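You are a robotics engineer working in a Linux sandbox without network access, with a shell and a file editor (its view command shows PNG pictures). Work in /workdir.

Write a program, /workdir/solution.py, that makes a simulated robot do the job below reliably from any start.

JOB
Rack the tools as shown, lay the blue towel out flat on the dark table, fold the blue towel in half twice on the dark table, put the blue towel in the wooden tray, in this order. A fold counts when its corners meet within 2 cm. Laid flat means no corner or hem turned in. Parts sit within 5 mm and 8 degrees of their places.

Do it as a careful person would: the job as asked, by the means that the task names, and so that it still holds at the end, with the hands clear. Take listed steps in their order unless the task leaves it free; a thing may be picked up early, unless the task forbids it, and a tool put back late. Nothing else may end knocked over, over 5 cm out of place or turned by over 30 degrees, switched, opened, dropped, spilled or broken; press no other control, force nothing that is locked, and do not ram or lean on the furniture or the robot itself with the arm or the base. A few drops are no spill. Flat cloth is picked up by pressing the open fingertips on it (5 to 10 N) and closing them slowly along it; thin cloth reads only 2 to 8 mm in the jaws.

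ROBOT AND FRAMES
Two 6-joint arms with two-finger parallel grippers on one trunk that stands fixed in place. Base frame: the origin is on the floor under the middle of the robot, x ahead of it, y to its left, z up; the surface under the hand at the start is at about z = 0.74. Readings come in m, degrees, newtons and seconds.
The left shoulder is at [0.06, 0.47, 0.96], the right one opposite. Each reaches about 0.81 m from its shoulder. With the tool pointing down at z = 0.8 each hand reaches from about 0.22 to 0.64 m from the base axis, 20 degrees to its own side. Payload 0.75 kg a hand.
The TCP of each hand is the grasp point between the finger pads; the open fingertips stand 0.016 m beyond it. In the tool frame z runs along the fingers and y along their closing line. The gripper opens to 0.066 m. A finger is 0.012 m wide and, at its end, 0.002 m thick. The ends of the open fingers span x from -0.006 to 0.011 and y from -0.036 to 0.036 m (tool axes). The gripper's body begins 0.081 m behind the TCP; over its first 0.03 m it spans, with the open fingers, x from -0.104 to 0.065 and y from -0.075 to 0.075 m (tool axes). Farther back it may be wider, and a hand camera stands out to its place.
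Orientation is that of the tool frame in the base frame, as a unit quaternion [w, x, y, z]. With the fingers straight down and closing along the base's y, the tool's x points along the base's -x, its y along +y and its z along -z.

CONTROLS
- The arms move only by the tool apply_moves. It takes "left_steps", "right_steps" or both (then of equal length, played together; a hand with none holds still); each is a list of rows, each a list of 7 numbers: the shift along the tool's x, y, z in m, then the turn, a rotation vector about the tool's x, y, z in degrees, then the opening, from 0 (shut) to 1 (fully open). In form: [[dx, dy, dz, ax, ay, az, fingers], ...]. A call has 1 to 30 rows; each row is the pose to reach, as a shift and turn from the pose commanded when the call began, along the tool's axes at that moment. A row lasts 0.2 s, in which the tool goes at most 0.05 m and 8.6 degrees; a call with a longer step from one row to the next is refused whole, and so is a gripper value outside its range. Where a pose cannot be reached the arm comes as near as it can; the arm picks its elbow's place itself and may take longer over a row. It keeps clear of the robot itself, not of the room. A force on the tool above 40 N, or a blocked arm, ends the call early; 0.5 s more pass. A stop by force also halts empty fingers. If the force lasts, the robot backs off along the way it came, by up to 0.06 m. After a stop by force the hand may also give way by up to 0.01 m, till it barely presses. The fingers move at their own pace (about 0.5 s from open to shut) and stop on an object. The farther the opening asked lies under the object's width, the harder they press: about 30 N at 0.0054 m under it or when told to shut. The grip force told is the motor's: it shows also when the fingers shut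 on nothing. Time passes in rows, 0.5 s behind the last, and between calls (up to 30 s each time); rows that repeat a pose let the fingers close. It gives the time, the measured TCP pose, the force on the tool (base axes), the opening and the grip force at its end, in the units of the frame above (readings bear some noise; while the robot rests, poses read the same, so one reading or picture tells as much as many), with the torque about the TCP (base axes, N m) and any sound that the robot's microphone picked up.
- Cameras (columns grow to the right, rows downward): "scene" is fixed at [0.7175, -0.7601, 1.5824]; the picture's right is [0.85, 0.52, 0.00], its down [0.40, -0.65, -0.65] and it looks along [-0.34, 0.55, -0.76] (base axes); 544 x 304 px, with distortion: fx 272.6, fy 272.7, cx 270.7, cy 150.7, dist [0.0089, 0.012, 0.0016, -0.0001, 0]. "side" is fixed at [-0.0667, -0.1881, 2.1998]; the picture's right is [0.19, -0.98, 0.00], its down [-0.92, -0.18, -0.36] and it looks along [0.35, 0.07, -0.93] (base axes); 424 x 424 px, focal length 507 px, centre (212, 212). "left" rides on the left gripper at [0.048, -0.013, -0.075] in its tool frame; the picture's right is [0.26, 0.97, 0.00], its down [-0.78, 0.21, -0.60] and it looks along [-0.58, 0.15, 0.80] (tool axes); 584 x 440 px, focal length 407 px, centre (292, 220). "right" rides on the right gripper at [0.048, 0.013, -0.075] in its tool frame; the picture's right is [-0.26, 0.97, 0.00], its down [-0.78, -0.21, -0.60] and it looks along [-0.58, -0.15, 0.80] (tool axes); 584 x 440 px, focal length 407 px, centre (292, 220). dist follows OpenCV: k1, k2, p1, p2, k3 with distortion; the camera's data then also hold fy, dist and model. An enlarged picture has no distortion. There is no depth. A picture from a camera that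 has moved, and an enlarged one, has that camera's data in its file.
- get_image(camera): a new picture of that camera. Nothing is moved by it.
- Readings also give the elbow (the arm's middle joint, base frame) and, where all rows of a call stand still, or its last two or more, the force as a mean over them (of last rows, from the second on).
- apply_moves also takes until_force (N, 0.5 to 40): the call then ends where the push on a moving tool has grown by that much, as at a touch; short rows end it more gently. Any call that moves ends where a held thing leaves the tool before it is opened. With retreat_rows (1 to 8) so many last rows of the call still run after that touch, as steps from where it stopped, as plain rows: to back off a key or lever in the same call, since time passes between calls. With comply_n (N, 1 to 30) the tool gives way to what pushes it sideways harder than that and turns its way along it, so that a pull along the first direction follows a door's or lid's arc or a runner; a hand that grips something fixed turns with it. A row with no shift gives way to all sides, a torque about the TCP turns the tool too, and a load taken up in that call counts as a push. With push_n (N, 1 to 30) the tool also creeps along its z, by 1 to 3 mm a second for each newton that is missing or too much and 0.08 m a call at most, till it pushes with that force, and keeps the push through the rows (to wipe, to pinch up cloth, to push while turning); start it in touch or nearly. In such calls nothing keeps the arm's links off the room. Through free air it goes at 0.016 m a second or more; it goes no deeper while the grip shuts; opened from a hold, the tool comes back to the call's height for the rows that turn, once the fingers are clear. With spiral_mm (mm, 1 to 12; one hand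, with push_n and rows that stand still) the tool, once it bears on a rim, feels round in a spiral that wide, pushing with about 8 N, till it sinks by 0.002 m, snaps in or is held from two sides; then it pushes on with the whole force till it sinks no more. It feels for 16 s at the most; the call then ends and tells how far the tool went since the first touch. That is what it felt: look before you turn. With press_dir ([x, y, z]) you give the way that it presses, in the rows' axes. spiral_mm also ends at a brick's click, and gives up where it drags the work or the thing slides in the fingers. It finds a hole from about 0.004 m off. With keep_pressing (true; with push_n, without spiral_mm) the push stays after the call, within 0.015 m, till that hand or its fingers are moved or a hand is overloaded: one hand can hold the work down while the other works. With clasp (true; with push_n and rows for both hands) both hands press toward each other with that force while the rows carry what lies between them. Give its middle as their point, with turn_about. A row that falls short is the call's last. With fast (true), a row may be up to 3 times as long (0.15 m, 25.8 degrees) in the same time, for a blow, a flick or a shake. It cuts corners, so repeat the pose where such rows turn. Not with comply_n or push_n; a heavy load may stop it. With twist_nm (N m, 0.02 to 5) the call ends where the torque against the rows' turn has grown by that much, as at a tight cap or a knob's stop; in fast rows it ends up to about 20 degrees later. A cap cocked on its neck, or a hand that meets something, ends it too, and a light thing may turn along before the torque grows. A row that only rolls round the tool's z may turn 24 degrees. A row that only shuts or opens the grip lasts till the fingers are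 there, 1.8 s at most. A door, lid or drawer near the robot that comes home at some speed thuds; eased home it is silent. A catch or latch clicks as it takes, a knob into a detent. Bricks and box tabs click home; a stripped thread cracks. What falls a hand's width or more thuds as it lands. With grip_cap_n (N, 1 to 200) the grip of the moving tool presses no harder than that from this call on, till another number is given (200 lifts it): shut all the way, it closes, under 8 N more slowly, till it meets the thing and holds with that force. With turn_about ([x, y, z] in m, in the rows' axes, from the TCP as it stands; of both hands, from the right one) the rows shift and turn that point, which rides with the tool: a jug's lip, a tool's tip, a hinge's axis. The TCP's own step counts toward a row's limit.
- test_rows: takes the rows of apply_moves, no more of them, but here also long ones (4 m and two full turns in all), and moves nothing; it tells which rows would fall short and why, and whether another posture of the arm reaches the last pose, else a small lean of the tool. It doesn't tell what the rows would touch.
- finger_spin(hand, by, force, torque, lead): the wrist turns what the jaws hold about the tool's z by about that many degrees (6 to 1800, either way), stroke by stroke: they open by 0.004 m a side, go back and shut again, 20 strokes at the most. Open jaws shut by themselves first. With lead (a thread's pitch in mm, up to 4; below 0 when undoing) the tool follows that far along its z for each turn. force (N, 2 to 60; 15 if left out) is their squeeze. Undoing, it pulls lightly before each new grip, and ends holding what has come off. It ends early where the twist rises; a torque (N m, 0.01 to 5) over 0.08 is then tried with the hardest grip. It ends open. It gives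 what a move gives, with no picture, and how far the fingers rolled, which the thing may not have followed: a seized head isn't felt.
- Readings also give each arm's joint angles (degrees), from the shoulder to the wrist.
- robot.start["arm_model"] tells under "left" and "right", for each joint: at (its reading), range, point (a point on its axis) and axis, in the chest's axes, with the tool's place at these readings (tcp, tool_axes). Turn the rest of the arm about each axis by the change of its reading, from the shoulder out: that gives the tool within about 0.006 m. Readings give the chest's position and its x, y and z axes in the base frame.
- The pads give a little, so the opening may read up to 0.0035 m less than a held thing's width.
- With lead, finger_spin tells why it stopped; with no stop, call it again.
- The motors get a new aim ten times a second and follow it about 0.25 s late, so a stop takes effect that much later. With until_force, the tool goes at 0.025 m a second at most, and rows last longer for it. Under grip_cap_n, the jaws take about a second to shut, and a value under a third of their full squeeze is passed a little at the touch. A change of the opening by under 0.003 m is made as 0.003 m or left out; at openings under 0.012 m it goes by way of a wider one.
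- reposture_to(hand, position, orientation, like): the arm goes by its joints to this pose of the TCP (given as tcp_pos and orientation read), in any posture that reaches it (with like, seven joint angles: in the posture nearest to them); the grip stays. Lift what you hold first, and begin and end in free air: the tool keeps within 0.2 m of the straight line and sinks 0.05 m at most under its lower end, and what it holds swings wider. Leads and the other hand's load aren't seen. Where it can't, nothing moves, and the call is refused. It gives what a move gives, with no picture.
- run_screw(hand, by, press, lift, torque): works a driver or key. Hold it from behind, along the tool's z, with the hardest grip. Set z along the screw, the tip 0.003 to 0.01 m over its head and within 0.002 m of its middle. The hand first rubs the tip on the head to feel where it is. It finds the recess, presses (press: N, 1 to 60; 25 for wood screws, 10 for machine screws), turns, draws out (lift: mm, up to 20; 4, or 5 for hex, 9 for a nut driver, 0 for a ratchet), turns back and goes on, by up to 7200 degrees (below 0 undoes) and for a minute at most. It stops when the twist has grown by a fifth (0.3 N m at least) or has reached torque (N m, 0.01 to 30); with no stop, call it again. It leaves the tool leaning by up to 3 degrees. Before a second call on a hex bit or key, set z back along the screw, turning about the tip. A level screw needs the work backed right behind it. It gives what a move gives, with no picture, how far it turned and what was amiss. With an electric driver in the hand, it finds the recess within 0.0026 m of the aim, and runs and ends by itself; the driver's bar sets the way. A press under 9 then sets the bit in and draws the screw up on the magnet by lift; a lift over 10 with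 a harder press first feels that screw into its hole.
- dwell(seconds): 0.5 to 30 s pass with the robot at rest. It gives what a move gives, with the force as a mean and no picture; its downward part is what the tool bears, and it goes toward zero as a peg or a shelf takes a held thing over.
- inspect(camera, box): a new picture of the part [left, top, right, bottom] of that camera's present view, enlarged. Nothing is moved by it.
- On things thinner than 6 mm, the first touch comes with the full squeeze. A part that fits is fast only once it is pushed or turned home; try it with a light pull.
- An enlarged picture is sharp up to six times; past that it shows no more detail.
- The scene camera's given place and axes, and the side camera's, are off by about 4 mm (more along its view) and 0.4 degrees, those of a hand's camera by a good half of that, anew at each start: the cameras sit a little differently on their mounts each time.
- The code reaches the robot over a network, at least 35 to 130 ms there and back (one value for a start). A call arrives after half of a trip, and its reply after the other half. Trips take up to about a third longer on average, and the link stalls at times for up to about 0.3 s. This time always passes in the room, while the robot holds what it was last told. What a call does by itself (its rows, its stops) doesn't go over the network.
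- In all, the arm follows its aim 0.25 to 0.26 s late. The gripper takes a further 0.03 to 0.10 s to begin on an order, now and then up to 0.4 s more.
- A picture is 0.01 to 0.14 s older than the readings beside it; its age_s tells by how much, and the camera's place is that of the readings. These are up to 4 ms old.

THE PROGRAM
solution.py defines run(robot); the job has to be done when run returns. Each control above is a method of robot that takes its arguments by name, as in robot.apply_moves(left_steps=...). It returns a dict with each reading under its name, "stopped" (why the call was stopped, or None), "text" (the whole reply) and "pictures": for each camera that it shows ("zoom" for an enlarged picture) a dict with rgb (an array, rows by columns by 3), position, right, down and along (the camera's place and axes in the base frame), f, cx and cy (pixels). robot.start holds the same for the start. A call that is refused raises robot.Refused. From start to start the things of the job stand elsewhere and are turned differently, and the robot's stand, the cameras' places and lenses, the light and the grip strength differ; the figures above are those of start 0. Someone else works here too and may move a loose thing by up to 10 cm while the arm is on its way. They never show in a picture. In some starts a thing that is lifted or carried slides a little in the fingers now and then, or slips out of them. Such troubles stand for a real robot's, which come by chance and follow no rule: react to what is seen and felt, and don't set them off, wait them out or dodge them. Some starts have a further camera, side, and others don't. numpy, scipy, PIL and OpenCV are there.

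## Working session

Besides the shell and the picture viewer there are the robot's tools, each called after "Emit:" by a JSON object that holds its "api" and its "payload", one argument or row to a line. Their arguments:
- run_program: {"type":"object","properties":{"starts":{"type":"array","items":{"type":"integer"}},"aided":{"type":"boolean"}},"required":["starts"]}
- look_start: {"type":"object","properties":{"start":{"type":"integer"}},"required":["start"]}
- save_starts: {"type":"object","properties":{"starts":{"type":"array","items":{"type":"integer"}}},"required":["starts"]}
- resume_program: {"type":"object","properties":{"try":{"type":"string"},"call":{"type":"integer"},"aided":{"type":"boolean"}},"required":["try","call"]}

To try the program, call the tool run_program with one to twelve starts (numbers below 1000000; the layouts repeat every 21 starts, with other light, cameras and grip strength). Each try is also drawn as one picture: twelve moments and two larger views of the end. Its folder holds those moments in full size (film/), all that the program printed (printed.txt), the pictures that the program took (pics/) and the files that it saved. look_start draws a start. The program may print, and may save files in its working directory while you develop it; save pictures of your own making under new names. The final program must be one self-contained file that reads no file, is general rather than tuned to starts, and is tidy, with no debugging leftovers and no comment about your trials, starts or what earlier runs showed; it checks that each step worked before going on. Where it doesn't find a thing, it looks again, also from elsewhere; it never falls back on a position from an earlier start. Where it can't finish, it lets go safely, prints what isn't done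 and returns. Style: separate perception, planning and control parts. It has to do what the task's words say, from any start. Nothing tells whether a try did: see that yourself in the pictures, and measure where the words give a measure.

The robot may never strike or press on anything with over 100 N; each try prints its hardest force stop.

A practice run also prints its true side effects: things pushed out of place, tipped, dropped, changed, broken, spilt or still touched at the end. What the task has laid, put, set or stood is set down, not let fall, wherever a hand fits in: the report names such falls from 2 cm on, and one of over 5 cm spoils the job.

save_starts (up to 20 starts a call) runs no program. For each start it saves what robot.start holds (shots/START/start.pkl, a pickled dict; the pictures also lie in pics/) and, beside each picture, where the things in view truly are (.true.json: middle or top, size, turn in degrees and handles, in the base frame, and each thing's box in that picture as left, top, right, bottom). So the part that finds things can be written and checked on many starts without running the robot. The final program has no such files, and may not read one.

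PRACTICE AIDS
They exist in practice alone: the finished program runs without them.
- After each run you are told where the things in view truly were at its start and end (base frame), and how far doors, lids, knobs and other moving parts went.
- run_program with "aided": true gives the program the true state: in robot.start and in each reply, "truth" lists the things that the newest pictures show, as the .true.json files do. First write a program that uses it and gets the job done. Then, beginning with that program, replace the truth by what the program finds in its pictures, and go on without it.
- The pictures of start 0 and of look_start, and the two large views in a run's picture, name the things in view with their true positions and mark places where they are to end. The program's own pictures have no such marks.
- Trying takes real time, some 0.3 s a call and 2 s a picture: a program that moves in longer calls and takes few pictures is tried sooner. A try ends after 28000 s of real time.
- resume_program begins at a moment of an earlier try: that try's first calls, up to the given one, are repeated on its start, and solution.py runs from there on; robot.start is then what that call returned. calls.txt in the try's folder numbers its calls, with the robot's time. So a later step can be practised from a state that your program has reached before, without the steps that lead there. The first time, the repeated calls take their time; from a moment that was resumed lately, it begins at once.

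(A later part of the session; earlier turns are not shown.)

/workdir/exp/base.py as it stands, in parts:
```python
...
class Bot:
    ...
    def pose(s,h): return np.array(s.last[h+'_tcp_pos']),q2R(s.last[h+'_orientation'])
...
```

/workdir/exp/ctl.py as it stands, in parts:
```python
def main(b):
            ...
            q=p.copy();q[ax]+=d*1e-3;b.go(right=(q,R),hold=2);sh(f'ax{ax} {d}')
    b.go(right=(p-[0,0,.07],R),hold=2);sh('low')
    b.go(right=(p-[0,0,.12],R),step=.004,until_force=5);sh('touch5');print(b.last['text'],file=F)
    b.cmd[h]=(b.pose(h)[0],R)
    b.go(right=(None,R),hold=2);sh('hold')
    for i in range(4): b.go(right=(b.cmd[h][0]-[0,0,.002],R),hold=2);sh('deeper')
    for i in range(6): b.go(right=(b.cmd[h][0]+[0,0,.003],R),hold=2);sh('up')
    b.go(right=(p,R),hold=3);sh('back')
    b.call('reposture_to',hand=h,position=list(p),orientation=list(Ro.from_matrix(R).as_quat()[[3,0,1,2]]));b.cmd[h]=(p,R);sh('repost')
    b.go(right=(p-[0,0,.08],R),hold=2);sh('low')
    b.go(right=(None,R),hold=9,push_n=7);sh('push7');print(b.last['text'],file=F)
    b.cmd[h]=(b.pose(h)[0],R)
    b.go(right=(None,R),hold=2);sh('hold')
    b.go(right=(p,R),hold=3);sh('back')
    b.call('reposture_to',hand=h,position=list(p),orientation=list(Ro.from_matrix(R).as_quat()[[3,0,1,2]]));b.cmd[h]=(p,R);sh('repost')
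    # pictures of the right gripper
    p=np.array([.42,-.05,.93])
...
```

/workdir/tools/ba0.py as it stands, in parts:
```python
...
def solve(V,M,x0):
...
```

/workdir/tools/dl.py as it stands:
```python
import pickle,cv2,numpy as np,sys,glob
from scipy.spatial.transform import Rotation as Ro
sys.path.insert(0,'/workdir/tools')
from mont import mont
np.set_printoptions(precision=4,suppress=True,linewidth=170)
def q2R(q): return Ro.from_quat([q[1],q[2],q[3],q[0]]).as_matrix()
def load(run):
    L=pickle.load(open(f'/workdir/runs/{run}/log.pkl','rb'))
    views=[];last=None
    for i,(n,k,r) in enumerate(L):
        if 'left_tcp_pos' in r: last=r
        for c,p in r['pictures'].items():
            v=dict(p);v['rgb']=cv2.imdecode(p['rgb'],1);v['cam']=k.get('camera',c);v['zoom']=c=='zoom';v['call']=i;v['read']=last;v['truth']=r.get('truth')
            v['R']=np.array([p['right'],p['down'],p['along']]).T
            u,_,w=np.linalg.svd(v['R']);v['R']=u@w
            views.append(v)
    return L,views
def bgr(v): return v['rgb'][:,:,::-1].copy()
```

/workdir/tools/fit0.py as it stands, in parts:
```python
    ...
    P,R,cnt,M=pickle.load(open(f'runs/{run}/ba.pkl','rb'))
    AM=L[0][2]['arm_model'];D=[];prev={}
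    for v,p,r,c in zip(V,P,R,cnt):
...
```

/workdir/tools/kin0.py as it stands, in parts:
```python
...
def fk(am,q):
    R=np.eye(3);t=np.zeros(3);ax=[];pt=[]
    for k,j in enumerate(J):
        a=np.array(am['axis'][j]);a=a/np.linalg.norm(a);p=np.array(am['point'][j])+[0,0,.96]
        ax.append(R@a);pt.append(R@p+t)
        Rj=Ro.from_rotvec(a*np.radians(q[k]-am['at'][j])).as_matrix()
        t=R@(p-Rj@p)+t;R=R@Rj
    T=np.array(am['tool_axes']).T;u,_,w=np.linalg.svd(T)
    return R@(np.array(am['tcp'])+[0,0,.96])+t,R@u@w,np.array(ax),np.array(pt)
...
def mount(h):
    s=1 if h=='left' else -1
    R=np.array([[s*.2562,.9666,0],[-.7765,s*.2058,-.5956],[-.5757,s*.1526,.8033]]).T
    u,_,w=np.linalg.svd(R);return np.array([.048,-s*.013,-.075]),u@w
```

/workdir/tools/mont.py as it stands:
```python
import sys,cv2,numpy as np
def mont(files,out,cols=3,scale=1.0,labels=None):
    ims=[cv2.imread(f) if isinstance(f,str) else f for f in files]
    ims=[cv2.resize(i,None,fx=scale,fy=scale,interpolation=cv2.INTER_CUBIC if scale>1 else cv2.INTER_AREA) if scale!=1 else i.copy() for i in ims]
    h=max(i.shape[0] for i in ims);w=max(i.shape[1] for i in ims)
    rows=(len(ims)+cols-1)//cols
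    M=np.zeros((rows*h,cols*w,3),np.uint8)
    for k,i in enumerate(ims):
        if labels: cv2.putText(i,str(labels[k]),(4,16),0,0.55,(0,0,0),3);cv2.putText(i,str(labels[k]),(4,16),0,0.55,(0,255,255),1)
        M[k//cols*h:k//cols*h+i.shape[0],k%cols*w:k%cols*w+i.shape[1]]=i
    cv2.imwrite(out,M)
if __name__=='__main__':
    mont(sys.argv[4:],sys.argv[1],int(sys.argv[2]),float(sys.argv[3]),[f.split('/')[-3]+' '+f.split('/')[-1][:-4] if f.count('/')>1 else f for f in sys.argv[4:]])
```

View /workdir/view/a.png

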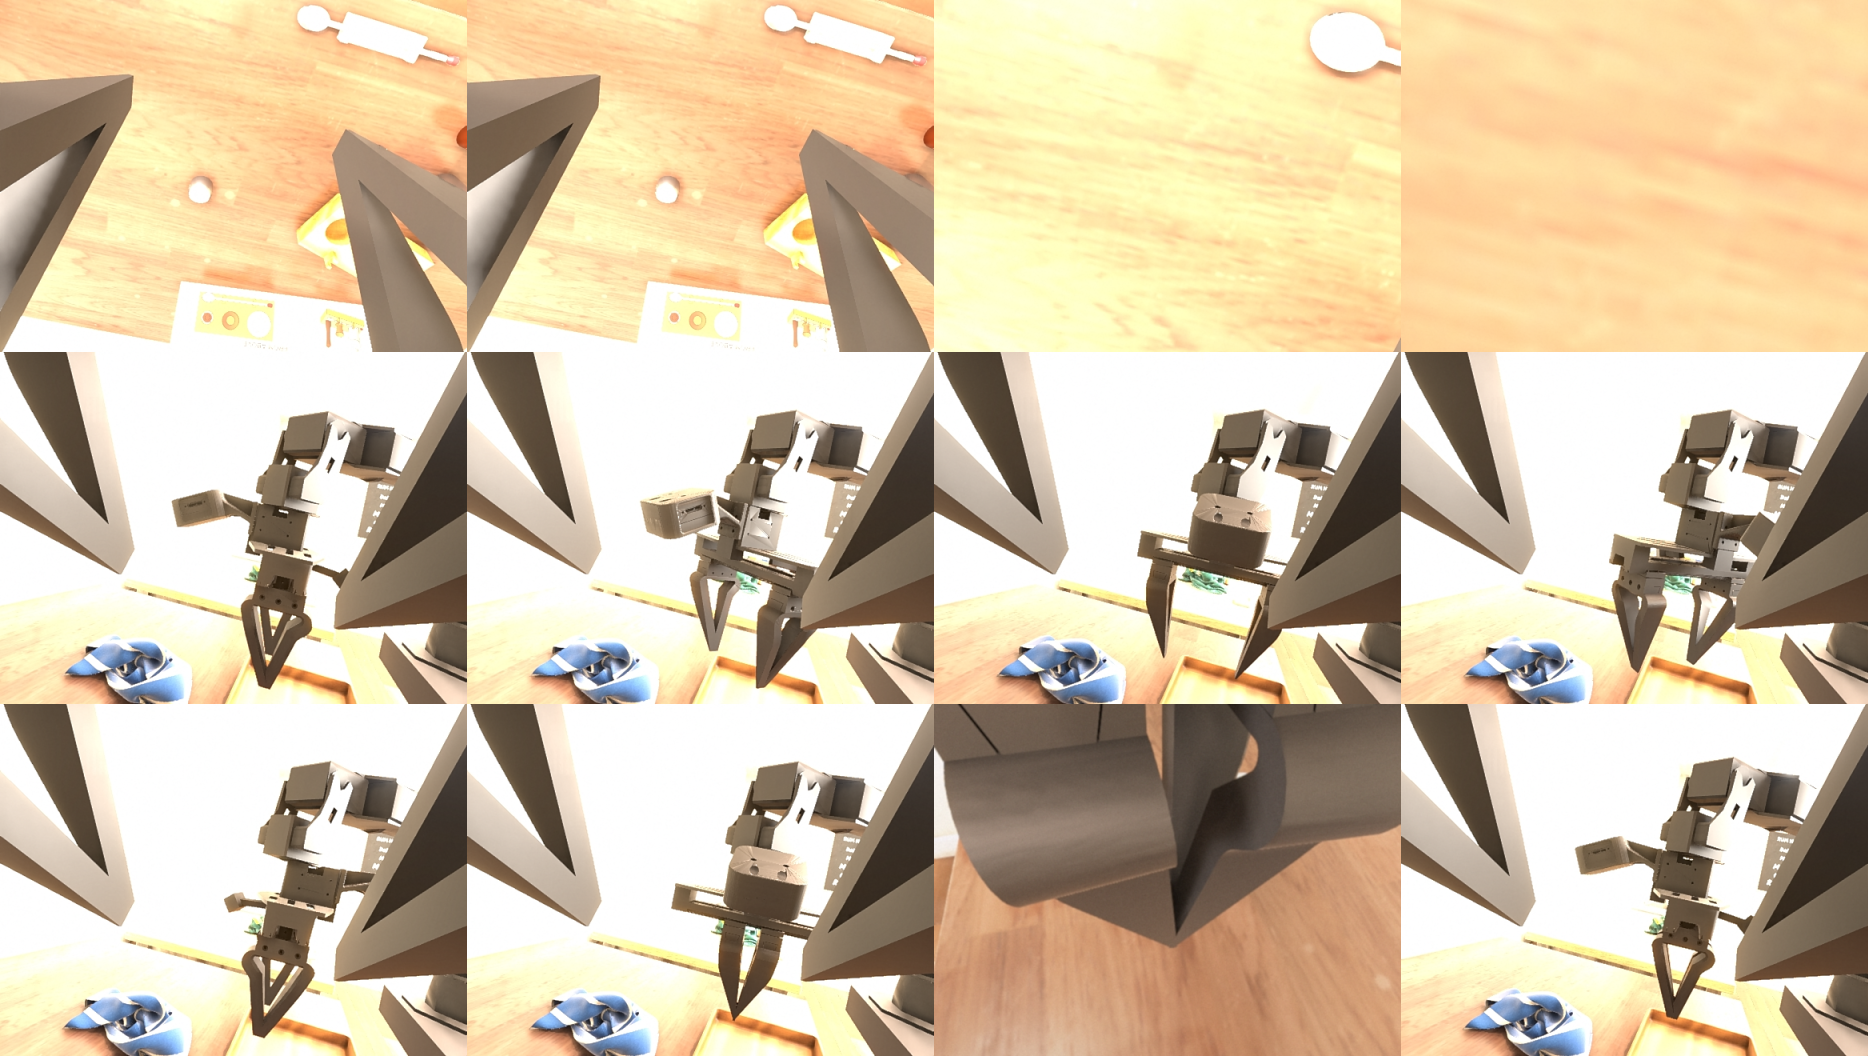

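```bash
cd /workdir; mkdir -p src; cat > src/a_geometry.py <<'E'
"""Rack the bar tools as the leaflet shows, then spread, fold and put away the blue towel.

Parts: geometry and kinematics, perception, planning, control, and the job itself.
Lengths are in metres, angles in degrees unless a name says otherwise, places in the base frame.
"""
from collections import namedtuple

import cv2
import numpy as np
from scipy import ndimage
from scipy.spatial.transform import Rotation

# ======================================================================================
# Geometry and kinematics
# ======================================================================================

HANDS = ("left", "right")
TABLE_Z = 0.74
UP = np.array([0.0, 0.0, 1.0])
FINGERS_DOWN = np.diag([-1.0, 1.0, -1.0])
MAX_OPENING = 0.066
TIP_LENGTH = 0.016

Pose = namedtuple("Pose", "p R")


class Trouble(Exception):
    """A step did not work, and no way is left to put it right."""


def unit(v):
    v = np.asarray(v, float)
    return v / np.maximum(np.linalg.norm(v, axis=-1, keepdims=True), 1e-12)


def length(v):
    return np.linalg.norm(v, axis=-1)


def wrap(angle):
    return (angle + 180.0) % 360.0 - 180.0


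def bearing(v):
    return np.degrees(np.arctan2(v[1], v[0]))


def direction(angle):
    return np.array([np.cos(np.radians(angle)), np.sin(np.radians(angle))])


def across(v):
    """The plane vector turned a quarter turn to the left."""
    return np.stack([-v[..., 1], v[..., 0]], -1)


def at_height(xy, z):
    xy = np.asarray(xy, float)[..., :2]
    return np.concatenate([xy, np.broadcast_to(z, xy.shape[:-1])[..., None]], -1)


def turn(axis, angle):
    """Rotation matrices about the axis 0, 1 or 2."""
    c, s = np.cos(np.radians(angle)), np.sin(np.radians(angle))
    R = np.zeros(np.shape(angle) + (3, 3))
    i, j = (axis + 1) % 3, (axis + 2) % 3
    R[..., axis, axis] = 1.0
    R[..., i, i], R[..., j, j], R[..., j, i], R[..., i, j] = c, c, s, -s
    return R


def from_rotvec(v):
    return Rotation.from_rotvec(v, degrees=True).as_matrix()


def to_rotvec(R):
    return Rotation.from_matrix(R).as_rotvec(degrees=True)


def nearest_rotation(M):
    u, _, vt = np.linalg.svd(M)
    return u @ vt


def attitude(yaw, tilt=0.0, lean=0.0):
    """Tool axes: the camera looks along yaw; the fingers are tilted that way and leant to its left."""
    return turn(2, yaw) @ turn(0, lean) @ turn(1, -tilt) @ FINGERS_DOWN


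def swing_and_twist(R):
    """Split tool axes into the swing of the fingers off the vertical and the yaw about it."""
    axis = np.cross(-UP, R[:, 2])
    swing = unit(axis) * np.degrees(np.arctan2(length(axis), -R[2, 2]))
    return swing, bearing(-(from_rotvec(swing).T @ R)[:, 0])


def raised(pose, height):
    return Pose(pose.p + height * UP, pose.R)


def gauss_newton(residuals, x, steps, rounds, scale=None, robust_rows=None):
    """Minimise squared residuals; the first robust_rows of them count by a Cauchy loss of that scale."""
    x = np.array(x, float)
    for _ in range(rounds):
        r = residuals(x)
        J = np.stack([(residuals(x + d) - r) / d.sum() for d in np.diag(steps)], 1)
        w = np.ones(len(r))
        if scale is not None:
            w[:robust_rows] = 1.0 / (1.0 + (r[:robust_rows] / scale) ** 2)
        x -= np.linalg.lstsq(J * np.sqrt(w)[:, None], r * np.sqrt(w), rcond=None)[0]
    return x


class ArmModel:
    """Kinematics of one arm, with the errors of its joint readings and of its camera's mount."""

    JOINTS = [0, 1, 3, 4, 5, 6]

    def __init__(self, hand, start):
        model = start["arm_model"][hand]
        chest = np.array(start["chest position"])
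        points = np.array(model["point"])[self.JOINTS] + chest
        tcp = np.array(model["tcp"]) + chest
        upper = points[2] - points[1]
        self.hand = hand
        self.shoulder = points[1]
        self.upper = length(upper)
        self.fore = length(points[4] - points[2])
        self.wrist = length(tcp - points[4])
        self.crook = np.degrees(np.arctan2(length(upper[:2]), upper[2])) - model["at"][1]
        self.sense = np.sign(model["axis"][0][2])
        self.limits = np.array(model["range"])[self.JOINTS]
        axes = nearest_rotation(np.array(model["tool_axes"]).T)
        camera = camera_pose(start["pictures"][hand])
        self.mount = Pose(axes.T @ (camera.p - tcp), axes.T @ camera.R)
        self.errors = np.zeros(12)

    def links(self, q):
        """Elbow, wrist and tool pose at true joint angles."""
        q = np.asarray(q, float)
        heading = turn(2, self.sense * q[..., 0])
        elbow = self.shoulder + self.upper * (heading @ turn(1, q[..., 1] + self.crook))[..., 2]
        fore = heading @ turn(1, q[..., 1] + q[..., 2] - 90.0)
        wrist = elbow + self.fore * fore[..., 0]
        R = fore @ turn(0, self.sense * q[..., 3]) @ turn(1, q[..., 4]) @ turn(0, self.sense * q[..., 5]) @ turn(1, 90.0)
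        return elbow, wrist, Pose(wrist + self.wrist * R[..., 2], R)

    def forward(self, q):
        return self.links(q)[2]

    def inverse(self, pose):
        """Joint angles with the elbow up and the wrist unflipped; a pose too far off gives a straight arm."""
        w = pose.p - self.wrist * pose.R[..., 2] - self.shoulder
        heading = np.degrees(np.arctan2(w[..., 1], w[..., 0]))
        d = length(w)
        a, b = self.upper, self.fore
        at_shoulder = np.degrees(np.arccos(np.clip((a * a + d * d - b * b) / (2 * a * d), -1, 1)))
        at_elbow = np.degrees(np.arccos(np.clip((d * d - a * a - b * b) / (2 * a * b), -1, 1)))
        q2 = np.degrees(np.arctan2(length(w[..., :2]), w[..., 2])) - at_shoulder - self.crook
        q3 = at_elbow + self.crook
        M = np.swapaxes(turn(2, heading) @ turn(1, q2 + q3 - 90.0), -1, -2) @ pose.R @ turn(1, -90.0)
        q4 = np.degrees(np.arctan2(M[..., 1, 0], -M[..., 2, 0]))
        q5 = np.degrees(np.arccos(np.clip(M[..., 0, 0], -1, 1)))
        q6 = np.degrees(np.arctan2(M[..., 0, 1], M[..., 0, 2]))
        return np.stack([self.sense * heading, q2, q3, self.sense * q4, q5, self.sense * q6], -1)

    def ease(self, pose):
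        """Degrees left to the nearest joint limit, straight elbow or straight wrist."""
        q = self.inverse(pose)
        read = q - self.errors[:6]
        room = np.minimum(read - self.limits[:, 0], self.limits[:, 1] - read).min(-1)
        return np.minimum(room, np.minimum(q[..., 2] - self.crook - 15.0, q[..., 4] - 8.0))

    def heading(self, p):
        return bearing(np.asarray(p)[:2] - self.shoulder[:2])

    def true_pose(self, read):
        return self.forward(self.inverse(read) + self.errors[:6])

    def read_pose(self, true):
        return self.forward(self.inverse(true) - self.errors[:6])

    def camera_joints(self, camera):
        """The joint readings at which the camera is said to have this pose."""
        R = camera.R @ self.mount.R.T
        return self.inverse(Pose(camera.p - R @ self.mount.p, R))

    def true_camera(self, joints, errors=None):
        e = self.errors if errors is None else errors
        tool = self.forward(joints + e[:6])
        return Pose(tool.p + tool.R @ (self.mount.p + e[6:9]), tool.R @ from_rotvec(e[9:]) @ self.mount.R)

    def blend(self, a, b, t):
        """The pose at the fraction t of the straight way from a to b, turning as the wrist allows."""
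        (swing_a, yaw_a), (swing_b, yaw_b) = swing_and_twist(a.R), swing_and_twist(b.R)
        yaw_a, yaw_b = (self.heading(q.p - self.wrist * q.R[:, 2]) + wrap(yaw - self.heading(q.p - self.wrist * q.R[:, 2]))
                        for q, yaw in ((a, yaw_a), (b, yaw_b)))
        t = np.asarray(t, float)
        R = from_rotvec(swing_a + t[..., None] * (swing_b - swing_a)) @ turn(2, yaw_a + t * (yaw_b - yaw_a)) @ FINGERS_DOWN
        return Pose(a.p + t[..., None] * (b.p - a.p), R)

    def looking_at(self, target, yaw, pitch, distance, lean=0.0):
        """The tool pose that puts the target between the fingers in the picture, seen pitch degrees off the vertical."""
        sight = unit(np.array([0.0, 0.0, TIP_LENGTH]) - self.mount.p)
        R = attitude(yaw, pitch - np.degrees(np.arctan2(-sight[0], sight[2])), lean)
        return Pose(np.asarray(target) - R @ (self.mount.p + distance * sight), R)


def camera_pose(picture):
    axes = np.array([picture["right"], picture["down"], picture["along"]], float).T
    return Pose(np.array(picture["position"], float), nearest_rotation(axes))


E
cat > src/b_views.py <<'E'
# ======================================================================================
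# Perception: views and calibration
# ======================================================================================

# One open finger's outline: (x, y, z) in the tool frame, y counted outward from its pad.
FINGER_SHAPE = np.array([[x, y, z] for z, xs, ys in ((0.017, (-0.007, 0.007), (0.0, 0.003)),
                                                     (-0.020, (-0.019, 0.019), (0.0, 0.013)),
                                                     (-0.050, (-0.029, 0.029), (0.0, 0.020)))
                         for x in xs for y in ys])


class Chart:
    """A level grid over the table; rows run along x and columns along y."""

    def __init__(self, low, high, step):
        self.low, self.step = np.array(low[:2], float), step
        self.shape = tuple(int(n) + 1 for n in np.round((np.array(high[:2]) - self.low) / step))

    @classmethod
    def around(cls, centre, radius, step):
        return cls(np.asarray(centre)[:2] - radius, np.asarray(centre)[:2] + radius, step)

    def place(self, cells):
        return self.low + np.asarray(cells, float) * self.step

    def cell(self, xy):
        return (np.asarray(xy)[..., :2] - self.low) / self.step

    def places(self):
        return self.place(np.moveaxis(np.indices(self.shape), 0, -1))

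    def sample(self, image, xy, outside=0.0):
        cells = np.moveaxis(self.cell(xy), -1, 0)
        return ndimage.map_coordinates(image.astype(np.float32), cells, order=1, cval=outside)


class View:
    """One picture with its camera. A hand camera's pose follows the calibration of its arm."""

    def __init__(self, picture, model=None, opening=MAX_OPENING):
        self.rgb = np.ascontiguousarray(picture["rgb"], np.uint8)
        self.K = np.array([[picture["f"], 0.0, picture["cx"] - 0.5],
                           [0.0, picture.get("fy", picture["f"]), picture["cy"] - 0.5], [0.0, 0.0, 1.0]])
        if "dist" in picture:
            self.rgb = cv2.undistort(self.rgb, self.K, np.array(picture["dist"], float))
        self.size = self.rgb.shape[1::-1]
        self.model, self.pose = model, camera_pose(picture)
        self.clear = np.ones(self.rgb.shape[:2], np.uint8)
        if model is not None:
            self.joints = model.camera_joints(self.pose)
            self.update()
            self._hide_fingers(opening)

    def update(self):
        self.pose = self.model.true_camera(self.joints)
        self.tool = self.model.forward(self.joints + self.model.errors[:6])

    def _hide_fingers(self, opening):
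        for side in (-1.0, 1.0):
            shape = (FINGER_SHAPE + [0.0, opening / 2, 0.0]) * [1.0, side, 1.0]
            self.hide(self.tool.p + shape @ self.tool.R.T, 8)

    def hide(self, points, margin=0):
        """Mark the outline of these points as blocked."""
        pixels, depth = self.project(points)
        if (depth > 0.005).sum() >= 3:
            hull = cv2.convexHull(np.clip(pixels[depth > 0.005], -5000, 5000).astype(np.int32))
            cv2.fillPoly(self.clear, [hull], 0)
            cv2.polylines(self.clear, [hull], True, 0, 2 * margin + 1)

    def project(self, points):
        c = (np.asarray(points) - self.pose.p) @ self.pose.R @ self.K.T
        return c[..., :2] / np.maximum(c[..., 2:], 1e-6), c[..., 2]

    def rays(self, pixels):
        """Directions in the camera's own axes, scaled to unit depth."""
        return at_height(pixels, 1.0) @ np.linalg.inv(self.K).T

    def on_level(self, pixels, z):
        d = self.rays(pixels) @ self.pose.R.T
        return self.pose.p + d * ((z - self.pose.p[2]) / d[..., 2])[..., None]

    def sample(self, image, pixels):
        """Values of a picture-sized array at these pixels; zero outside."""
        flat = np.asarray(pixels, np.float32).reshape(-1, 2)
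        count = len(flat)
        grid = np.concatenate([flat, np.zeros((-count % 1024, 2), np.float32)]).reshape(-1, 1024, 2)
        values = cv2.remap(image, np.clip(grid, -9, 9999), None, cv2.INTER_LINEAR)
        return values.reshape((-1,) + image.shape[2:])[:count].reshape(np.shape(pixels)[:-1] + image.shape[2:])

    def sees(self, points):
        pixels, depth = self.project(points)
        return (self.sample(self.clear, pixels) > 0) & (depth > 0.01)

    def homography(self, chart, z):
        plane = np.array([[0.0, chart.step, chart.low[0]], [chart.step, 0.0, chart.low[1]], [0.0, 0.0, z]])
        return self.K @ self.pose.R.T @ (plane - np.outer(self.pose.p, UP))

    def flatten(self, image, chart, z=TABLE_Z):
        """A picture-sized array as it would lie on the chart at this height."""
        return cv2.warpPerspective(image, self.homography(chart, z), chart.shape[::-1],
                                   flags=cv2.INTER_LINEAR | cv2.WARP_INVERSE_MAP)

    def steep_part(self, sine):
        """Mask of the clear pixels that look down at least this steeply."""
        rays = self.rays(np.moveaxis(np.indices(self.clear.shape)[::-1], 0, -1).astype(np.float32))
        return self.clear * (unit(rays) @ self.pose.R[2] < -sine)

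    def coverage(self, chart, z=TABLE_Z, sine=0.25):
        """Which cells of the chart the view shows."""
        ahead = (at_height(chart.places(), z) - self.pose.p) @ self.pose.R[:, 2] > 0
        return (self.flatten(self.steep_part(sine) * 255, chart, z) > 250) & ahead


def masked_blur(image, mask, sigma):
    weight = mask.astype(np.float32)
    total = cv2.GaussianBlur(weight, (0, 0), sigma) + 1e-4
    if image.ndim == 3:
        weight, total = weight[..., None], total[..., None]
    return cv2.GaussianBlur(image * weight, (0, 0), sigma) / total


def grain_map(view, chart):
    """The table's grain on the chart with even contrast, and the mask of where it is seen."""
    rgb = view.rgb.astype(np.float32)
    wood = (rgb[..., 0] > 1.08 * rgb[..., 2]).astype(np.uint8) * 255
    mask = view.coverage(chart, sine=0.45) & (view.flatten(wood, chart) > 128)
    mask = cv2.erode(mask.astype(np.uint8), np.ones((3, 3), np.uint8))
    shade = view.flatten(cv2.GaussianBlur(np.log(rgb[..., 1:].mean(2) + 10), (0, 0), 0.6), chart)
    grain = np.clip(masked_blur(shade, mask, 0.8) - masked_blur(shade, mask, 4.0), -0.08, 0.08)
    grain *= mask / np.sqrt(masked_blur(grain * grain, mask, 8.0) + 1e-5)
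    return grain.astype(np.float16), mask


def match_grain(first, second, search, half=13):
    """Cells (column, row) of the same spots of grain in two maps, or None if they do not agree."""
    both = cv2.erode(first[1] & second[1], np.ones((2 * half - 5,) * 2, np.uint8))
    border = half + search + 1
    cells = np.argwhere(both[border:-border:12, border:-border:12]) * 12 + border
    pairs = []
    for r, c in cells[np.random.default_rng(0).permutation(len(cells))[:60]]:
        patch = first[0][r - half:r + half + 1, c - half:c + half + 1].astype(np.float32)
        area = second[0][r - border + 1:r + border, c - border + 1:c + border].astype(np.float32)
        _, peak, _, (x, y) = cv2.minMaxLoc(cv2.matchTemplate(area, patch, cv2.TM_CCORR) / patch.size)
        if peak < 0.3 or not (0 < x < 2 * search and 0 < y < 2 * search):
            continue
        s = cv2.matchTemplate(area[y - 1:y + 2 * half + 2, x - 1:x + 2 * half + 2], patch, cv2.TM_CCOEFF_NORMED)
        mixed = (s[2, 2] + s[0, 0] - s[0, 2] - s[2, 0]) / 4
        curvature = np.array([[s[1, 2] - 2 * s[1, 1] + s[1, 0], mixed], [mixed, s[2, 1] - 2 * s[1, 1] + s[0, 1]]])
        if s[1, 1] < 0.5 or np.linalg.eigvalsh(curvature).max() > -0.01:
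            continue
        rest = -np.linalg.solve(curvature, [(s[1, 2] - s[1, 0]) / 2, (s[2, 1] - s[0, 1]) / 2])
        if np.abs(rest).max() <= 1:
            pairs.append([(c, r), (c + x - search + rest[0], r + y - search + rest[1])])
    if len(pairs) < 9:
        return None
    pairs = np.array(pairs, float)
    _, agree = cv2.findHomography(pairs[:, 0], pairs[:, 1], cv2.RANSAC, 1.2)
    return pairs[agree[:, 0] > 0] if agree is not None and agree.sum() >= 9 else None


def calibrate(models, views):
    """Fit both arms' errors so that all hand views agree on the table's grain.

    Returns the number of agreeing matches for each hand.
    """
    chart = Chart((0.19, -0.80), (1.05, 0.80), 0.00125)
    spread = np.tile([4.0] * 6 + [0.002] * 3 + [0.25] * 3, 2)
    of_hand = [np.array([v.model.hand == hand for v in views]) for hand in HANDS]
    joints = np.array([v.joints for v in views])
    counts = {hand: 0 for hand in HANDS}
    for search, scales in ((56, (30.0, 10.0, 3.0, 1.0)), (16, (3.0, 1.0, 0.5)), (4, (0.5, 0.4))):
        maps = [grain_map(v, chart) for v in views]
        owners, rays = [], []
        for i in range(len(views)):
            for j in range(i):
                overlap = (maps[i][1][::8, ::8] & maps[j][1][::8, ::8]).sum()
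                pairs = match_grain(maps[i], maps[j], search) if overlap > 80 else None
                if pairs is not None:
                    spots = at_height(chart.place(pairs[..., ::-1]), TABLE_Z)
                    rays.append(np.stack([views[k].rays(views[k].project(spots[:, n])[0])
                                          for n, k in enumerate((i, j))], 1))
                    owners += [(i, j)] * len(pairs)
        if not owners:
            break
        owners, rays = np.array(owners), np.concatenate(rays)

        def residuals(x):
            places, axes = np.zeros((len(views), 3)), np.zeros((len(views), 3, 3))
            for hand, mine, errors in zip(HANDS, of_hand, x.reshape(2, 12)):
                places[mine], axes[mine] = models[hand].true_camera(joints[mine], errors)
            d = np.einsum("nkij,nkj->nki", axes[owners], rays)
            depth = (TABLE_Z - places[owners, 2]) / d[..., 2]
            spots = places[owners, :2] + d[..., :2] * depth[..., None]
            misses = (spots[:, 0] - spots[:, 1]) * (views[0].K[0, 0] / depth.mean(1))[:, None]
            return np.concatenate([misses.ravel(), 2.0 * x / spread])

        x = np.concatenate([models[hand].errors for hand in HANDS])
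        for scale in scales:
            x = gauss_newton(residuals, x, spread * 1e-3, 3, scale, 2 * len(owners))
        agree = length(residuals(x)[:2 * len(owners)].reshape(-1, 2)) < 1.0
        for hand, mine, errors in zip(HANDS, of_hand, x.reshape(2, 12)):
            models[hand].errors = errors
            counts[hand] = int((agree & mine[owners].all(1)).sum())
        for view in views:
            view.update()
    return counts


E
cat > tools/lib.py <<'E'
import sys,glob,os
os.environ.setdefault('OMP_NUM_THREADS','1');os.environ.setdefault('OPENBLAS_NUM_THREADS','1')
sys.path.insert(0,'/workdir/tools')
from dl import *
for f in sorted(glob.glob('/workdir/src/*.py')): exec(compile(open(f).read(),f,'exec'))
def start_of(L):
    s=dict(L[0][2]);s['pictures']={c:{**p,'rgb':cv2.imdecode(p['rgb'],1)} for c,p in s['pictures'].items()};return s
def models_of(L):
    s=start_of(L);return {h:ArmModel(h,s) for h in HANDS}
def mkview(v,models):
    h=v['cam'];V=View(v,models.get(h),v['read'][h+'_gripper_width'] if h in HANDS else 0);V.call=v['call'];V.cam=h;V.truth=v.get('truth');V.read=v['read'];return V
E
python3 - <<'E'
import sys;sys.path.insert(0,'tools')
from lib import *
import time
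for run in ['004_start0','004_start1','004_start4','004_start13']:
    L,V=load(run);M=models_of(L)
    if run=='004_start0':
        for h in HANDS:
            m=M[h];r=L[1][2];q=np.array(r[h+'_joint angles'])[m.JOINTS];print(m.upper,m.fore,m.wrist,m.crook,m.mount.p,m.forward(q).p,r[h+'_tcp_pos'],q,m.inverse(Pose(np.array(r[h+'_tcp_pos']),q2R(r[h+'_orientation']))))
    for sl in (slice(4,18),slice(18,32),slice(4,44)):
        M=models_of(L);W=[mkview(v,M) for v in V[sl]];t=time.time()
        print(run,calibrate(M,W),round(time.time()-t,1))
        for h in HANDS: print('   ',M[h].errors[:6].round(2),(M[h].errors[6:9]*1e3).round(1),M[h].errors[9:].round(2))
mont([np.where(w.clear[...,None]>0,w.rgb,w.rgb//2+np.uint8([0,100,0]))[:,:,::-1] for w in W[:2]],'view/a.png',2)
E
```

```text
0.3058774591237478 0.2999666814831274 0.1997288912501143 11.230760981973575 [ 0.047  -0.0136 -0.0749] [0.487  0.2649 1.0306] [0.4871, 0.2652, 1.0303] [ 25.5  28.8  54.5   0.4 102.7  -2.2] [ 25.4643  28.6655  54.7686   0.4005 102.4522  -2.1524]
0.30579157934776424 0.3000655428402268 0.19982427279987783 11.218245068381787 [ 0.049   0.0131 -0.0755] [ 0.3149 -0.2881  0.9619] [0.3152, -0.2884, 0.962] [ 32.4   2.4 107.2   4.9  82.6  19.5] [ 32.3118   2.4213 107.1615   4.9161  82.6571  19.4862]
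004_start0 {'left': 404, 'right': 545} 6.3
    [-2.05 -0.25 -0.27  6.18  1.04  0.16] [0.4 0.5 1.4] [ 0.17  0.05 -0.01]
    [ 1.3   0.12 -0.04 -3.88 -1.1   0.11] [ 2.5  1.1 -0.6] [ 0.23 -0.12 -0.01]
004_start0 {'left': 481, 'right': 417} 6.1
    [-2.2  -0.28 -0.3   6.24  1.12  0.16] [ 0.3 -0.   0.4] [ 0.13  0.04 -0.  ]
    [ 1.07  0.07 -0.17 -3.96 -1.07  0.03] [ 2.3  0.2 -0.8] [ 0.09 -0.06  0.01]
004_start0 {'left': 3188, 'right': 3636} 31.6
    [-2.24 -0.   -0.49  6.29  1.21  0.07] [0.7 0.2 1.1] [ 0.1  -0.05 -0.  ]
    [ 1.35  0.19 -0.17 -3.93 -1.06  0.1 ] [ 2.2  0.5 -1.1] [ 0.08 -0.07  0.  ]
004_start1 {'left': 518, 'right': 127} 6.4
    [ 0.38  0.07 -0.1   0.02 -1.04 -3.75] [-0.3 -1.   0.3] [-0.1   0.12  0.03]
    [ 0.2  -0.27  0.67 -0.82 -1.01  0.45] [-1.6 -1.8  0.3] [0.08 0.29 0.02]
004_start1 {'left': 430, 'right': 553} 5.4
    [ 0.32  0.01 -0.01  0.08 -1.16 -3.77] [-0.1 -1.1  0.1] [-0.15  0.13  0.03]
    [ 0.09  0.02  0.14 -0.76 -0.63  0.21] [-1.3 -1.5  0.7] [0.02 0.15 0.02]
004_start1 {'left': 4151, 'right': 2519} 26.4
    [ 0.32  0.02 -0.02  0.05 -1.11 -3.73] [-0.4 -1.4  0. ] [-0.18  0.15  0.03]
    [ 0.05 -0.07  0.25 -0.75 -0.72  0.16] [-1.1 -1.4  0.6] [0.05 0.19 0.02]
004_start4 {'left': 493, 'right': 416} 5.3
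    [-1.62 -0.28  0.17  4.4  -1.39 -1.38] [-0.6  0.  -0.3] [ 0.32 -0.14  0.01]
    [ 0.62  0.21 -0.26 -1.61 -1.06 -1.86] [ 2.2  0.1 -1.2] [ 0.12 -0.06 -0.  ]
004_start4 {'left': 516, 'right': 383} 5.4
    [-1.5  -0.31  0.85  4.42 -1.88 -1.09] [ 0.7 -2.6 -0.1] [ 0.01 -0.38  0.04]
    [ 0.95  0.36 -0.48 -1.6  -0.85 -1.87] [ 2.1 -0.  -0.7] [ 0.15 -0.07 -0.  ]
004_start4 {'left': 3958, 'right': 4470} 30.8
    [-1.61 -0.16  0.13  4.37 -1.36 -1.31] [ 0.2 -1.4  0.3] [ 0.14 -0.31  0.02]
    [ 0.68  0.26 -0.41 -1.61 -0.95 -1.87] [ 1.8  0.2 -1. ] [ 0.15 -0.01 -0.  ]
004_start13 {'left': 376, 'right': 306} 5.8
    [-0.01  0.02 -0.09  1.69  0.5  -2.74] [ 2.1  0.2 -0.8] [ 0.17 -0.07  0.  ]
    [-2.2  -0.59  0.61  4.67  2.84 -2.12] [-0.7 -1.7  5.4] [-0.1   0.08  0.01]
004_start13 {'left': 515, 'right': 218} 5.8
    [ 0.03  0.43 -0.36  1.64  0.51 -2.95] [ 2.2 -0.7 -2. ] [ 0.04 -0.    0.01]
    [ 0.15  0.9  -0.6   4.64  2.9  -2.43] [-0.1 -1.7  2. ] [0.04 0.09 0.01]
004_start13 {'left': 4135, 'right': 1599} 29.3
    [-0.14  0.08 -0.21  1.67  0.57 -2.75] [ 1.7 -0.1 -1.1] [ 0.15 -0.02  0.01]
    [-2.14 -0.53  0.36  4.65  2.88 -2.1 ] [-0.9 -1.4  5.7] [0.03 0.19 0.01]
```

View /workdir/view/a.png

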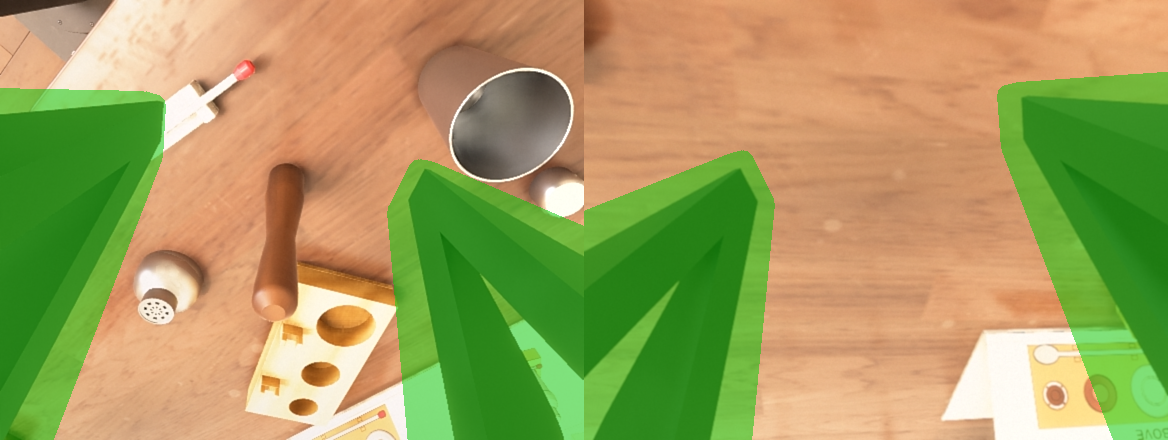

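```bash
cd /workdir; python3 - <<'E'
import sys;sys.path.insert(0,'tools')
from lib import *
A={h:[] for h in HANDS}
for s in range(40):
    d=pickle.load(open(f'shots/{s}/start.pkl','rb'))
    for h in HANDS:
        m=ArmModel(h,d);A[h].append(np.r_[m.mount.p*1e3,to_rotvec(m.mount.R),m.upper*1e3,m.fore*1e3,m.wrist*1e3,m.crook])
for h in HANDS: print(h,np.mean(A[h],0),np.std(A[h],0),sep='\n')
ims=[]
for run in ['004_start0','004_start1','004_start4','004_start13']:
    L,V=load(run);M=models_of(L);W=[mkview(v,M) for v in V[4:28]];calibrate(M,W)
    pickle.dump({h:M[h].errors for h in HANDS},open(f'runs/{run}/cal.pkl','wb'))
    for h in HANDS:
        w=[x for x in W if x.cam==h];im=np.median([x.rgb for x in w],0).astype(np.uint8)[:,:,::-1];w=w[0]
        print(run,h,(M[h].errors[6:9]*1e3).round(1), (M[h].mount.p*1e3).round(1))
        for sy in(-1,1):
            P=np.array([[x,sy*.033,.016] for x in(-.006,.006)]);px=w.project(w.tool.p+P@w.tool.R.T)[0]
            c=np.array([160 if (sy<0) and h=='left' else 425 if h=='left' else 160 if sy<0 else 424,115 if (sy<0)==(h=='left') else 175])
            cr=cv2.resize(im[c[1]-36:c[1]+36,c[0]-30:c[0]+30],None,fx=4,fy=4,interpolation=cv2.INTER_CUBIC)
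            for q in px: cv2.circle(cr,tuple(((q-c+[30.5,36.5])*4).astype(int)),3,(0,255,0),-1)
            ims.append(cr)
mont(ims,'view/a.png',8)
E
```

```text
left
[ 47.6196 -12.5404 -74.8012 -31.1573 -23.9843  72.4356 305.8511 299.9981 199.7552  12.2128]
[0.6362 0.6351 0.1615 0.0644 0.0567 0.0493 0.0259 0.0379 0.0417 2.9835]
right
[ 47.7507  12.5489 -75.3449 -25.6843 -33.37   100.795  305.85   299.9928 199.738   11.2266]
[0.8597 0.8604 0.1972 0.0662 0.0588 0.0511 0.0269 0.0429 0.036  0.0071]
004_start0 left [0.4 0.2 0.8] [ 47.  -13.6 -74.9]
004_start0 right [ 2.5  0.6 -0.7] [ 49.   13.1 -75.5]
004_start1 left [-0.1 -1.2 -0. ] [ 46.9 -12.5 -74.9]
004_start1 right [-0.9 -1.4  0.1] [ 48.4  11.7 -75.3]
004_start4 left [-0.  -1.5  0.2] [ 48.1 -11.9 -74.8]
004_start4 right [ 2.   0.3 -1.2] [ 46.7  11.8 -75.4]
004_start13 left [ 2.1 -0.1 -0.6] [ 48.5 -11.8 -74.4]
004_start13 right [-0.6 -1.3  5.8] [ 46.3  12.3 -75.2]
```

View /workdir/view/a.png

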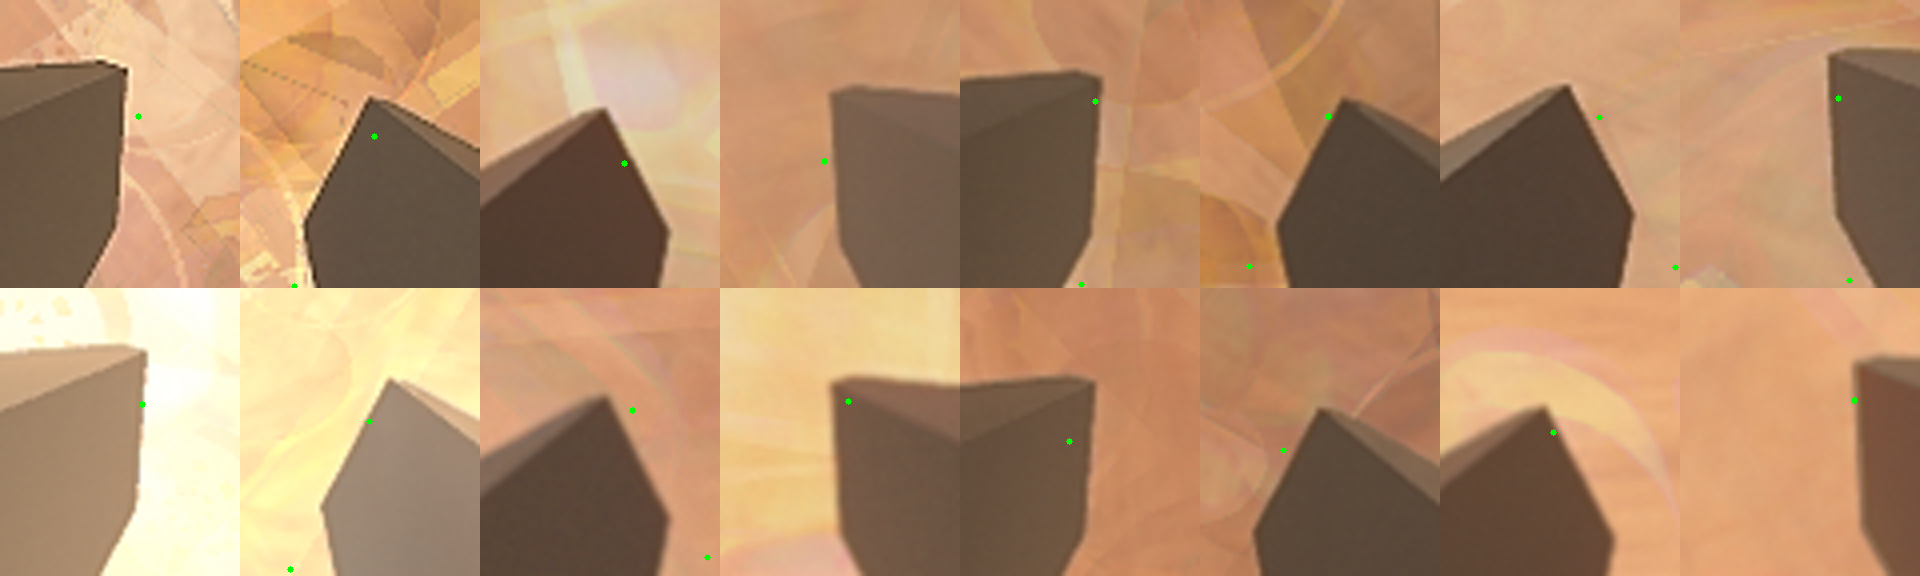

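```bash
cd /workdir; python3 - <<'E'
import sys;sys.path.insert(0,'tools')
from lib import *
for run in ['004_start0','004_start1']:
    L,V=load(run);M=models_of(L)
    for h in HANDS:
        m=M[h];mp=np.array([.0477,-.01255 if h=='left' else .01255,-.075]);D=[]
        for v in V:
            if v['cam']!=h: continue
            r=v['read'];R=v['R']@m.mount.R.T;p=v['position']-R@mp
            q=np.array(r[h+'_joint angles'])[m.JOINTS];Rr=q2R(r[h+'_orientation'])
            D.append(np.r_[(p-r[h+'_tcp_pos'])*1e3,R.T@(p-r[h+'_tcp_pos'])*1e3,to_rotvec(R@Rr.T),(m.forward(q).p-r[h+'_tcp_pos'])*1e3])
        D=np.array(D);print(run,h);print(D[:8].round(1));print(D.mean(0).round(2),D.std(0).round(2),sep='\n')
L,V=load('005_start4')
for v in V:
    if v['cam']=='left': print(v['call'],v['position'],v['read']['left_tcp_pos'],v['along'])
E
```

```text
004_start0 left
[[ 0.7 -1.2 -0.2 -0.7 -1.2  0.1  0.   0.1  0.1 -0.  -0.3  0.4]
 [ 1.1 -1.  -0.1 -1.4 -0.4 -0.   0.1  0.   0.  -0.1 -0.3  0.3]
 [ 0.5 -0.7 -0.4 -0.7 -0.7  0.1  0.   0.1 -0.1  0.1  0.3  0.2]
 [ 0.5 -0.7 -0.6 -0.1 -0.9  0.6 -0.1  0.1  0.  -0.1  0.1  0. ]
 [ 0.5 -0.6 -0.5 -0.2 -0.8  0.5  0.1  0.   0.  -0.2  0.4 -0.4]
 [ 1.  -0.8 -0.1 -1.1  0.6 -0.  -0.1 -0.2 -0.   0.4  0.4  0.4]
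 [ 0.8 -1.1 -0.3 -1.3  0.2 -0.1 -0.1 -0.1 -0.1 -0.2  0.2  0.2]
 [ 0.7 -0.8 -0.2 -0.5 -0.9  0.3  0.  -0.  -0.  -0.1  0.5  0.2]]
[ 0.73 -0.89 -0.31 -0.64 -0.38  0.27 -0.02 -0.02  0.   -0.    0.16  0.07]
[0.14 0.21 0.14 0.7  0.58 0.23 0.07 0.1  0.06 0.23 0.24 0.31]
004_start0 right
[[-1.3  0.5  0.7  1.3  0.5 -0.7 -0.   0.  -0.  -0.2  0.3 -0.1]
 [-1.5  0.6  0.4  1.4  0.8 -0.1 -0.  -0.1  0.  -0.3  0.3 -0.1]
 [-1.6  0.5  0.5 -0.1  1.6 -0.5 -0.2  0.1 -0.   0.1  0.2  0.4]
 [-1.2  0.5  0.6  1.3  0.4 -0.6  0.  -0.  -0.  -0.3 -0.4 -0.6]
 [-1.4  0.2  0.7 -0.8  1.1 -0.8 -0.2 -0.   0.   0.3  0.3  0.4]
 [-0.8  0.7  0.5  0.9  0.6 -0.5 -0.1 -0.1 -0.   0.1  0.4 -0.3]
 [-1.2  0.3  0.5  1.   0.9 -0.4  0.   0.1 -0.  -0.2 -0.  -0.1]
 [-1.5  0.4  0.5  0.8  1.4 -0.2 -0.1  0.  -0.   0.1 -0.2 -0.1]]
[-1.32  0.48  0.48  0.82  0.58 -0.38 -0.05  0.02 -0.03 -0.05  0.07 -0.1 ]
[0.2  0.16 0.16 0.62 0.84 0.24 0.07 0.06 0.05 0.22 0.22 0.3 ]
004_start1 left
[[ 0.9  0.2 -0.2 -0.9  0.2  0.2 -0.   0.   0.  -0.2 -0.2  0.2]
 [ 0.7  0.2  0.2 -0.4  0.6 -0.2  0.1 -0.   0.   0.2 -0.2 -0. ]
 [ 1.1  0.3 -0.2 -0.7  0.8  0.4  0.1  0.1 -0.1  0.3  0.3 -0.3]
 [ 0.6  0.2 -0.  -0.4  0.5  0.   0.  -0.   0.1 -0.1  0.  -0. ]
 [ 1.   0.1 -0.4 -0.4 -0.9  0.3 -0.1 -0.2  0.   0.3  0.  -0.3]
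 [ 0.7  0.1 -0.2 -0.3  0.6  0.2  0.2 -0.1  0.   0.1 -0.2 -0.1]
 [ 0.9  0.1 -0.2 -0.8 -0.4  0.1  0.  -0.  -0.   0.2  0.  -0.2]
 [ 0.8  0.4 -0.4 -0.8  0.5  0.4  0.  -0.   0.  -0.1  0.2 -0.4]]
[ 0.8   0.24 -0.24 -0.32  0.18  0.25  0.05 -0.04 -0.   -0.02 -0.05 -0.22]
[0.2  0.15 0.22 0.45 0.64 0.23 0.1  0.07 0.05 0.25 0.29 0.23]
004_start1 right
[[-0.6 -0.8  0.2  0.6 -0.8 -0.2 -0.  -0.   0.  -0.   0.1 -0.4]
 [-0.9 -0.6  0.2  0.9 -0.5  0.3 -0.1 -0.1  0.1  0.3  0.1  0.1]
 [-0.9 -0.6  0.4  1.1 -0.4 -0.2 -0.   0.   0.   0.1 -0.2  0. ]
 [-0.5 -0.6  0.2  0.8 -0.2  0.1  0.  -0.1  0.  -0.  -0.6 -0.6]
 [-0.5 -0.9  0.5  0.8  0.8 -0.2 -0.1 -0.2 -0.   0.1  0.2 -0.2]
 [-0.7 -0.7  0.2  0.5 -0.9 -0.   0.1 -0.  -0.1  0.3 -0.   0.1]
 [-0.6 -0.5  0.2  0.4 -0.7 -0.2 -0.   0.   0.1 -0.2  0.3 -0. ]
 [-0.8 -0.7  0.4  1.   0.1 -0.6 -0.1 -0.1 -0.   0.3 -0.4  0.4]]
[-0.67 -0.65  0.35  0.62 -0.31 -0.23  0.01 -0.04  0.    0.01 -0.03 -0.03]
[0.16 0.14 0.14 0.48 0.47 0.26 0.1  0.07 0.05 0.18 0.28 0.26]
0 [0.2619 0.1585 1.138 ] [0.3093, 0.171, 1.0626] [ 0.5695  0.1567 -0.807 ]
1 [0.2619 0.1585 1.138 ] [0.3093, 0.171, 1.0626] [ 0.5695  0.1567 -0.807 ]
2 [0.2619 0.1585 1.138 ] [0.3093, 0.171, 1.0626] [ 0.5695  0.1567 -0.807 ]
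3 [0.2619 0.1586 1.1379] [0.3093, 0.171, 1.0626] [ 0.5697  0.1568 -0.8068]
4 [0.2621 0.1587 1.1379] [0.3093, 0.171, 1.0626] [ 0.5705  0.1576 -0.806 ]
67 [0.4046 0.2504 1.0103] [0.4182, 0.1615, 0.9988] [ 0.1576 -0.9848 -0.0729]
69 [0.4049 0.2502 1.0106] [0.4184, 0.1613, 0.9991] [ 0.1573 -0.9849 -0.0723]
71 [0.4051 0.25   1.0107] [0.4182, 0.1612, 0.9994] [ 0.157  -0.985  -0.0718]
73 [0.405  0.2498 1.0109] [0.4184, 0.1611, 0.9995] [ 0.1567 -0.9851 -0.0712]
75 [0.4051 0.2497 1.011 ] [0.4184, 0.1609, 0.9997] [ 0.1564 -0.9852 -0.0709]
77 [0.4053 0.2495 1.0111] [0.4186, 0.1607, 0.9998] [ 0.1559 -0.9853 -0.0704]
80 [0.4054 0.2493 1.0111] [0.4188, 0.1605, 0.9998] [ 0.1556 -0.9853 -0.0701]
```

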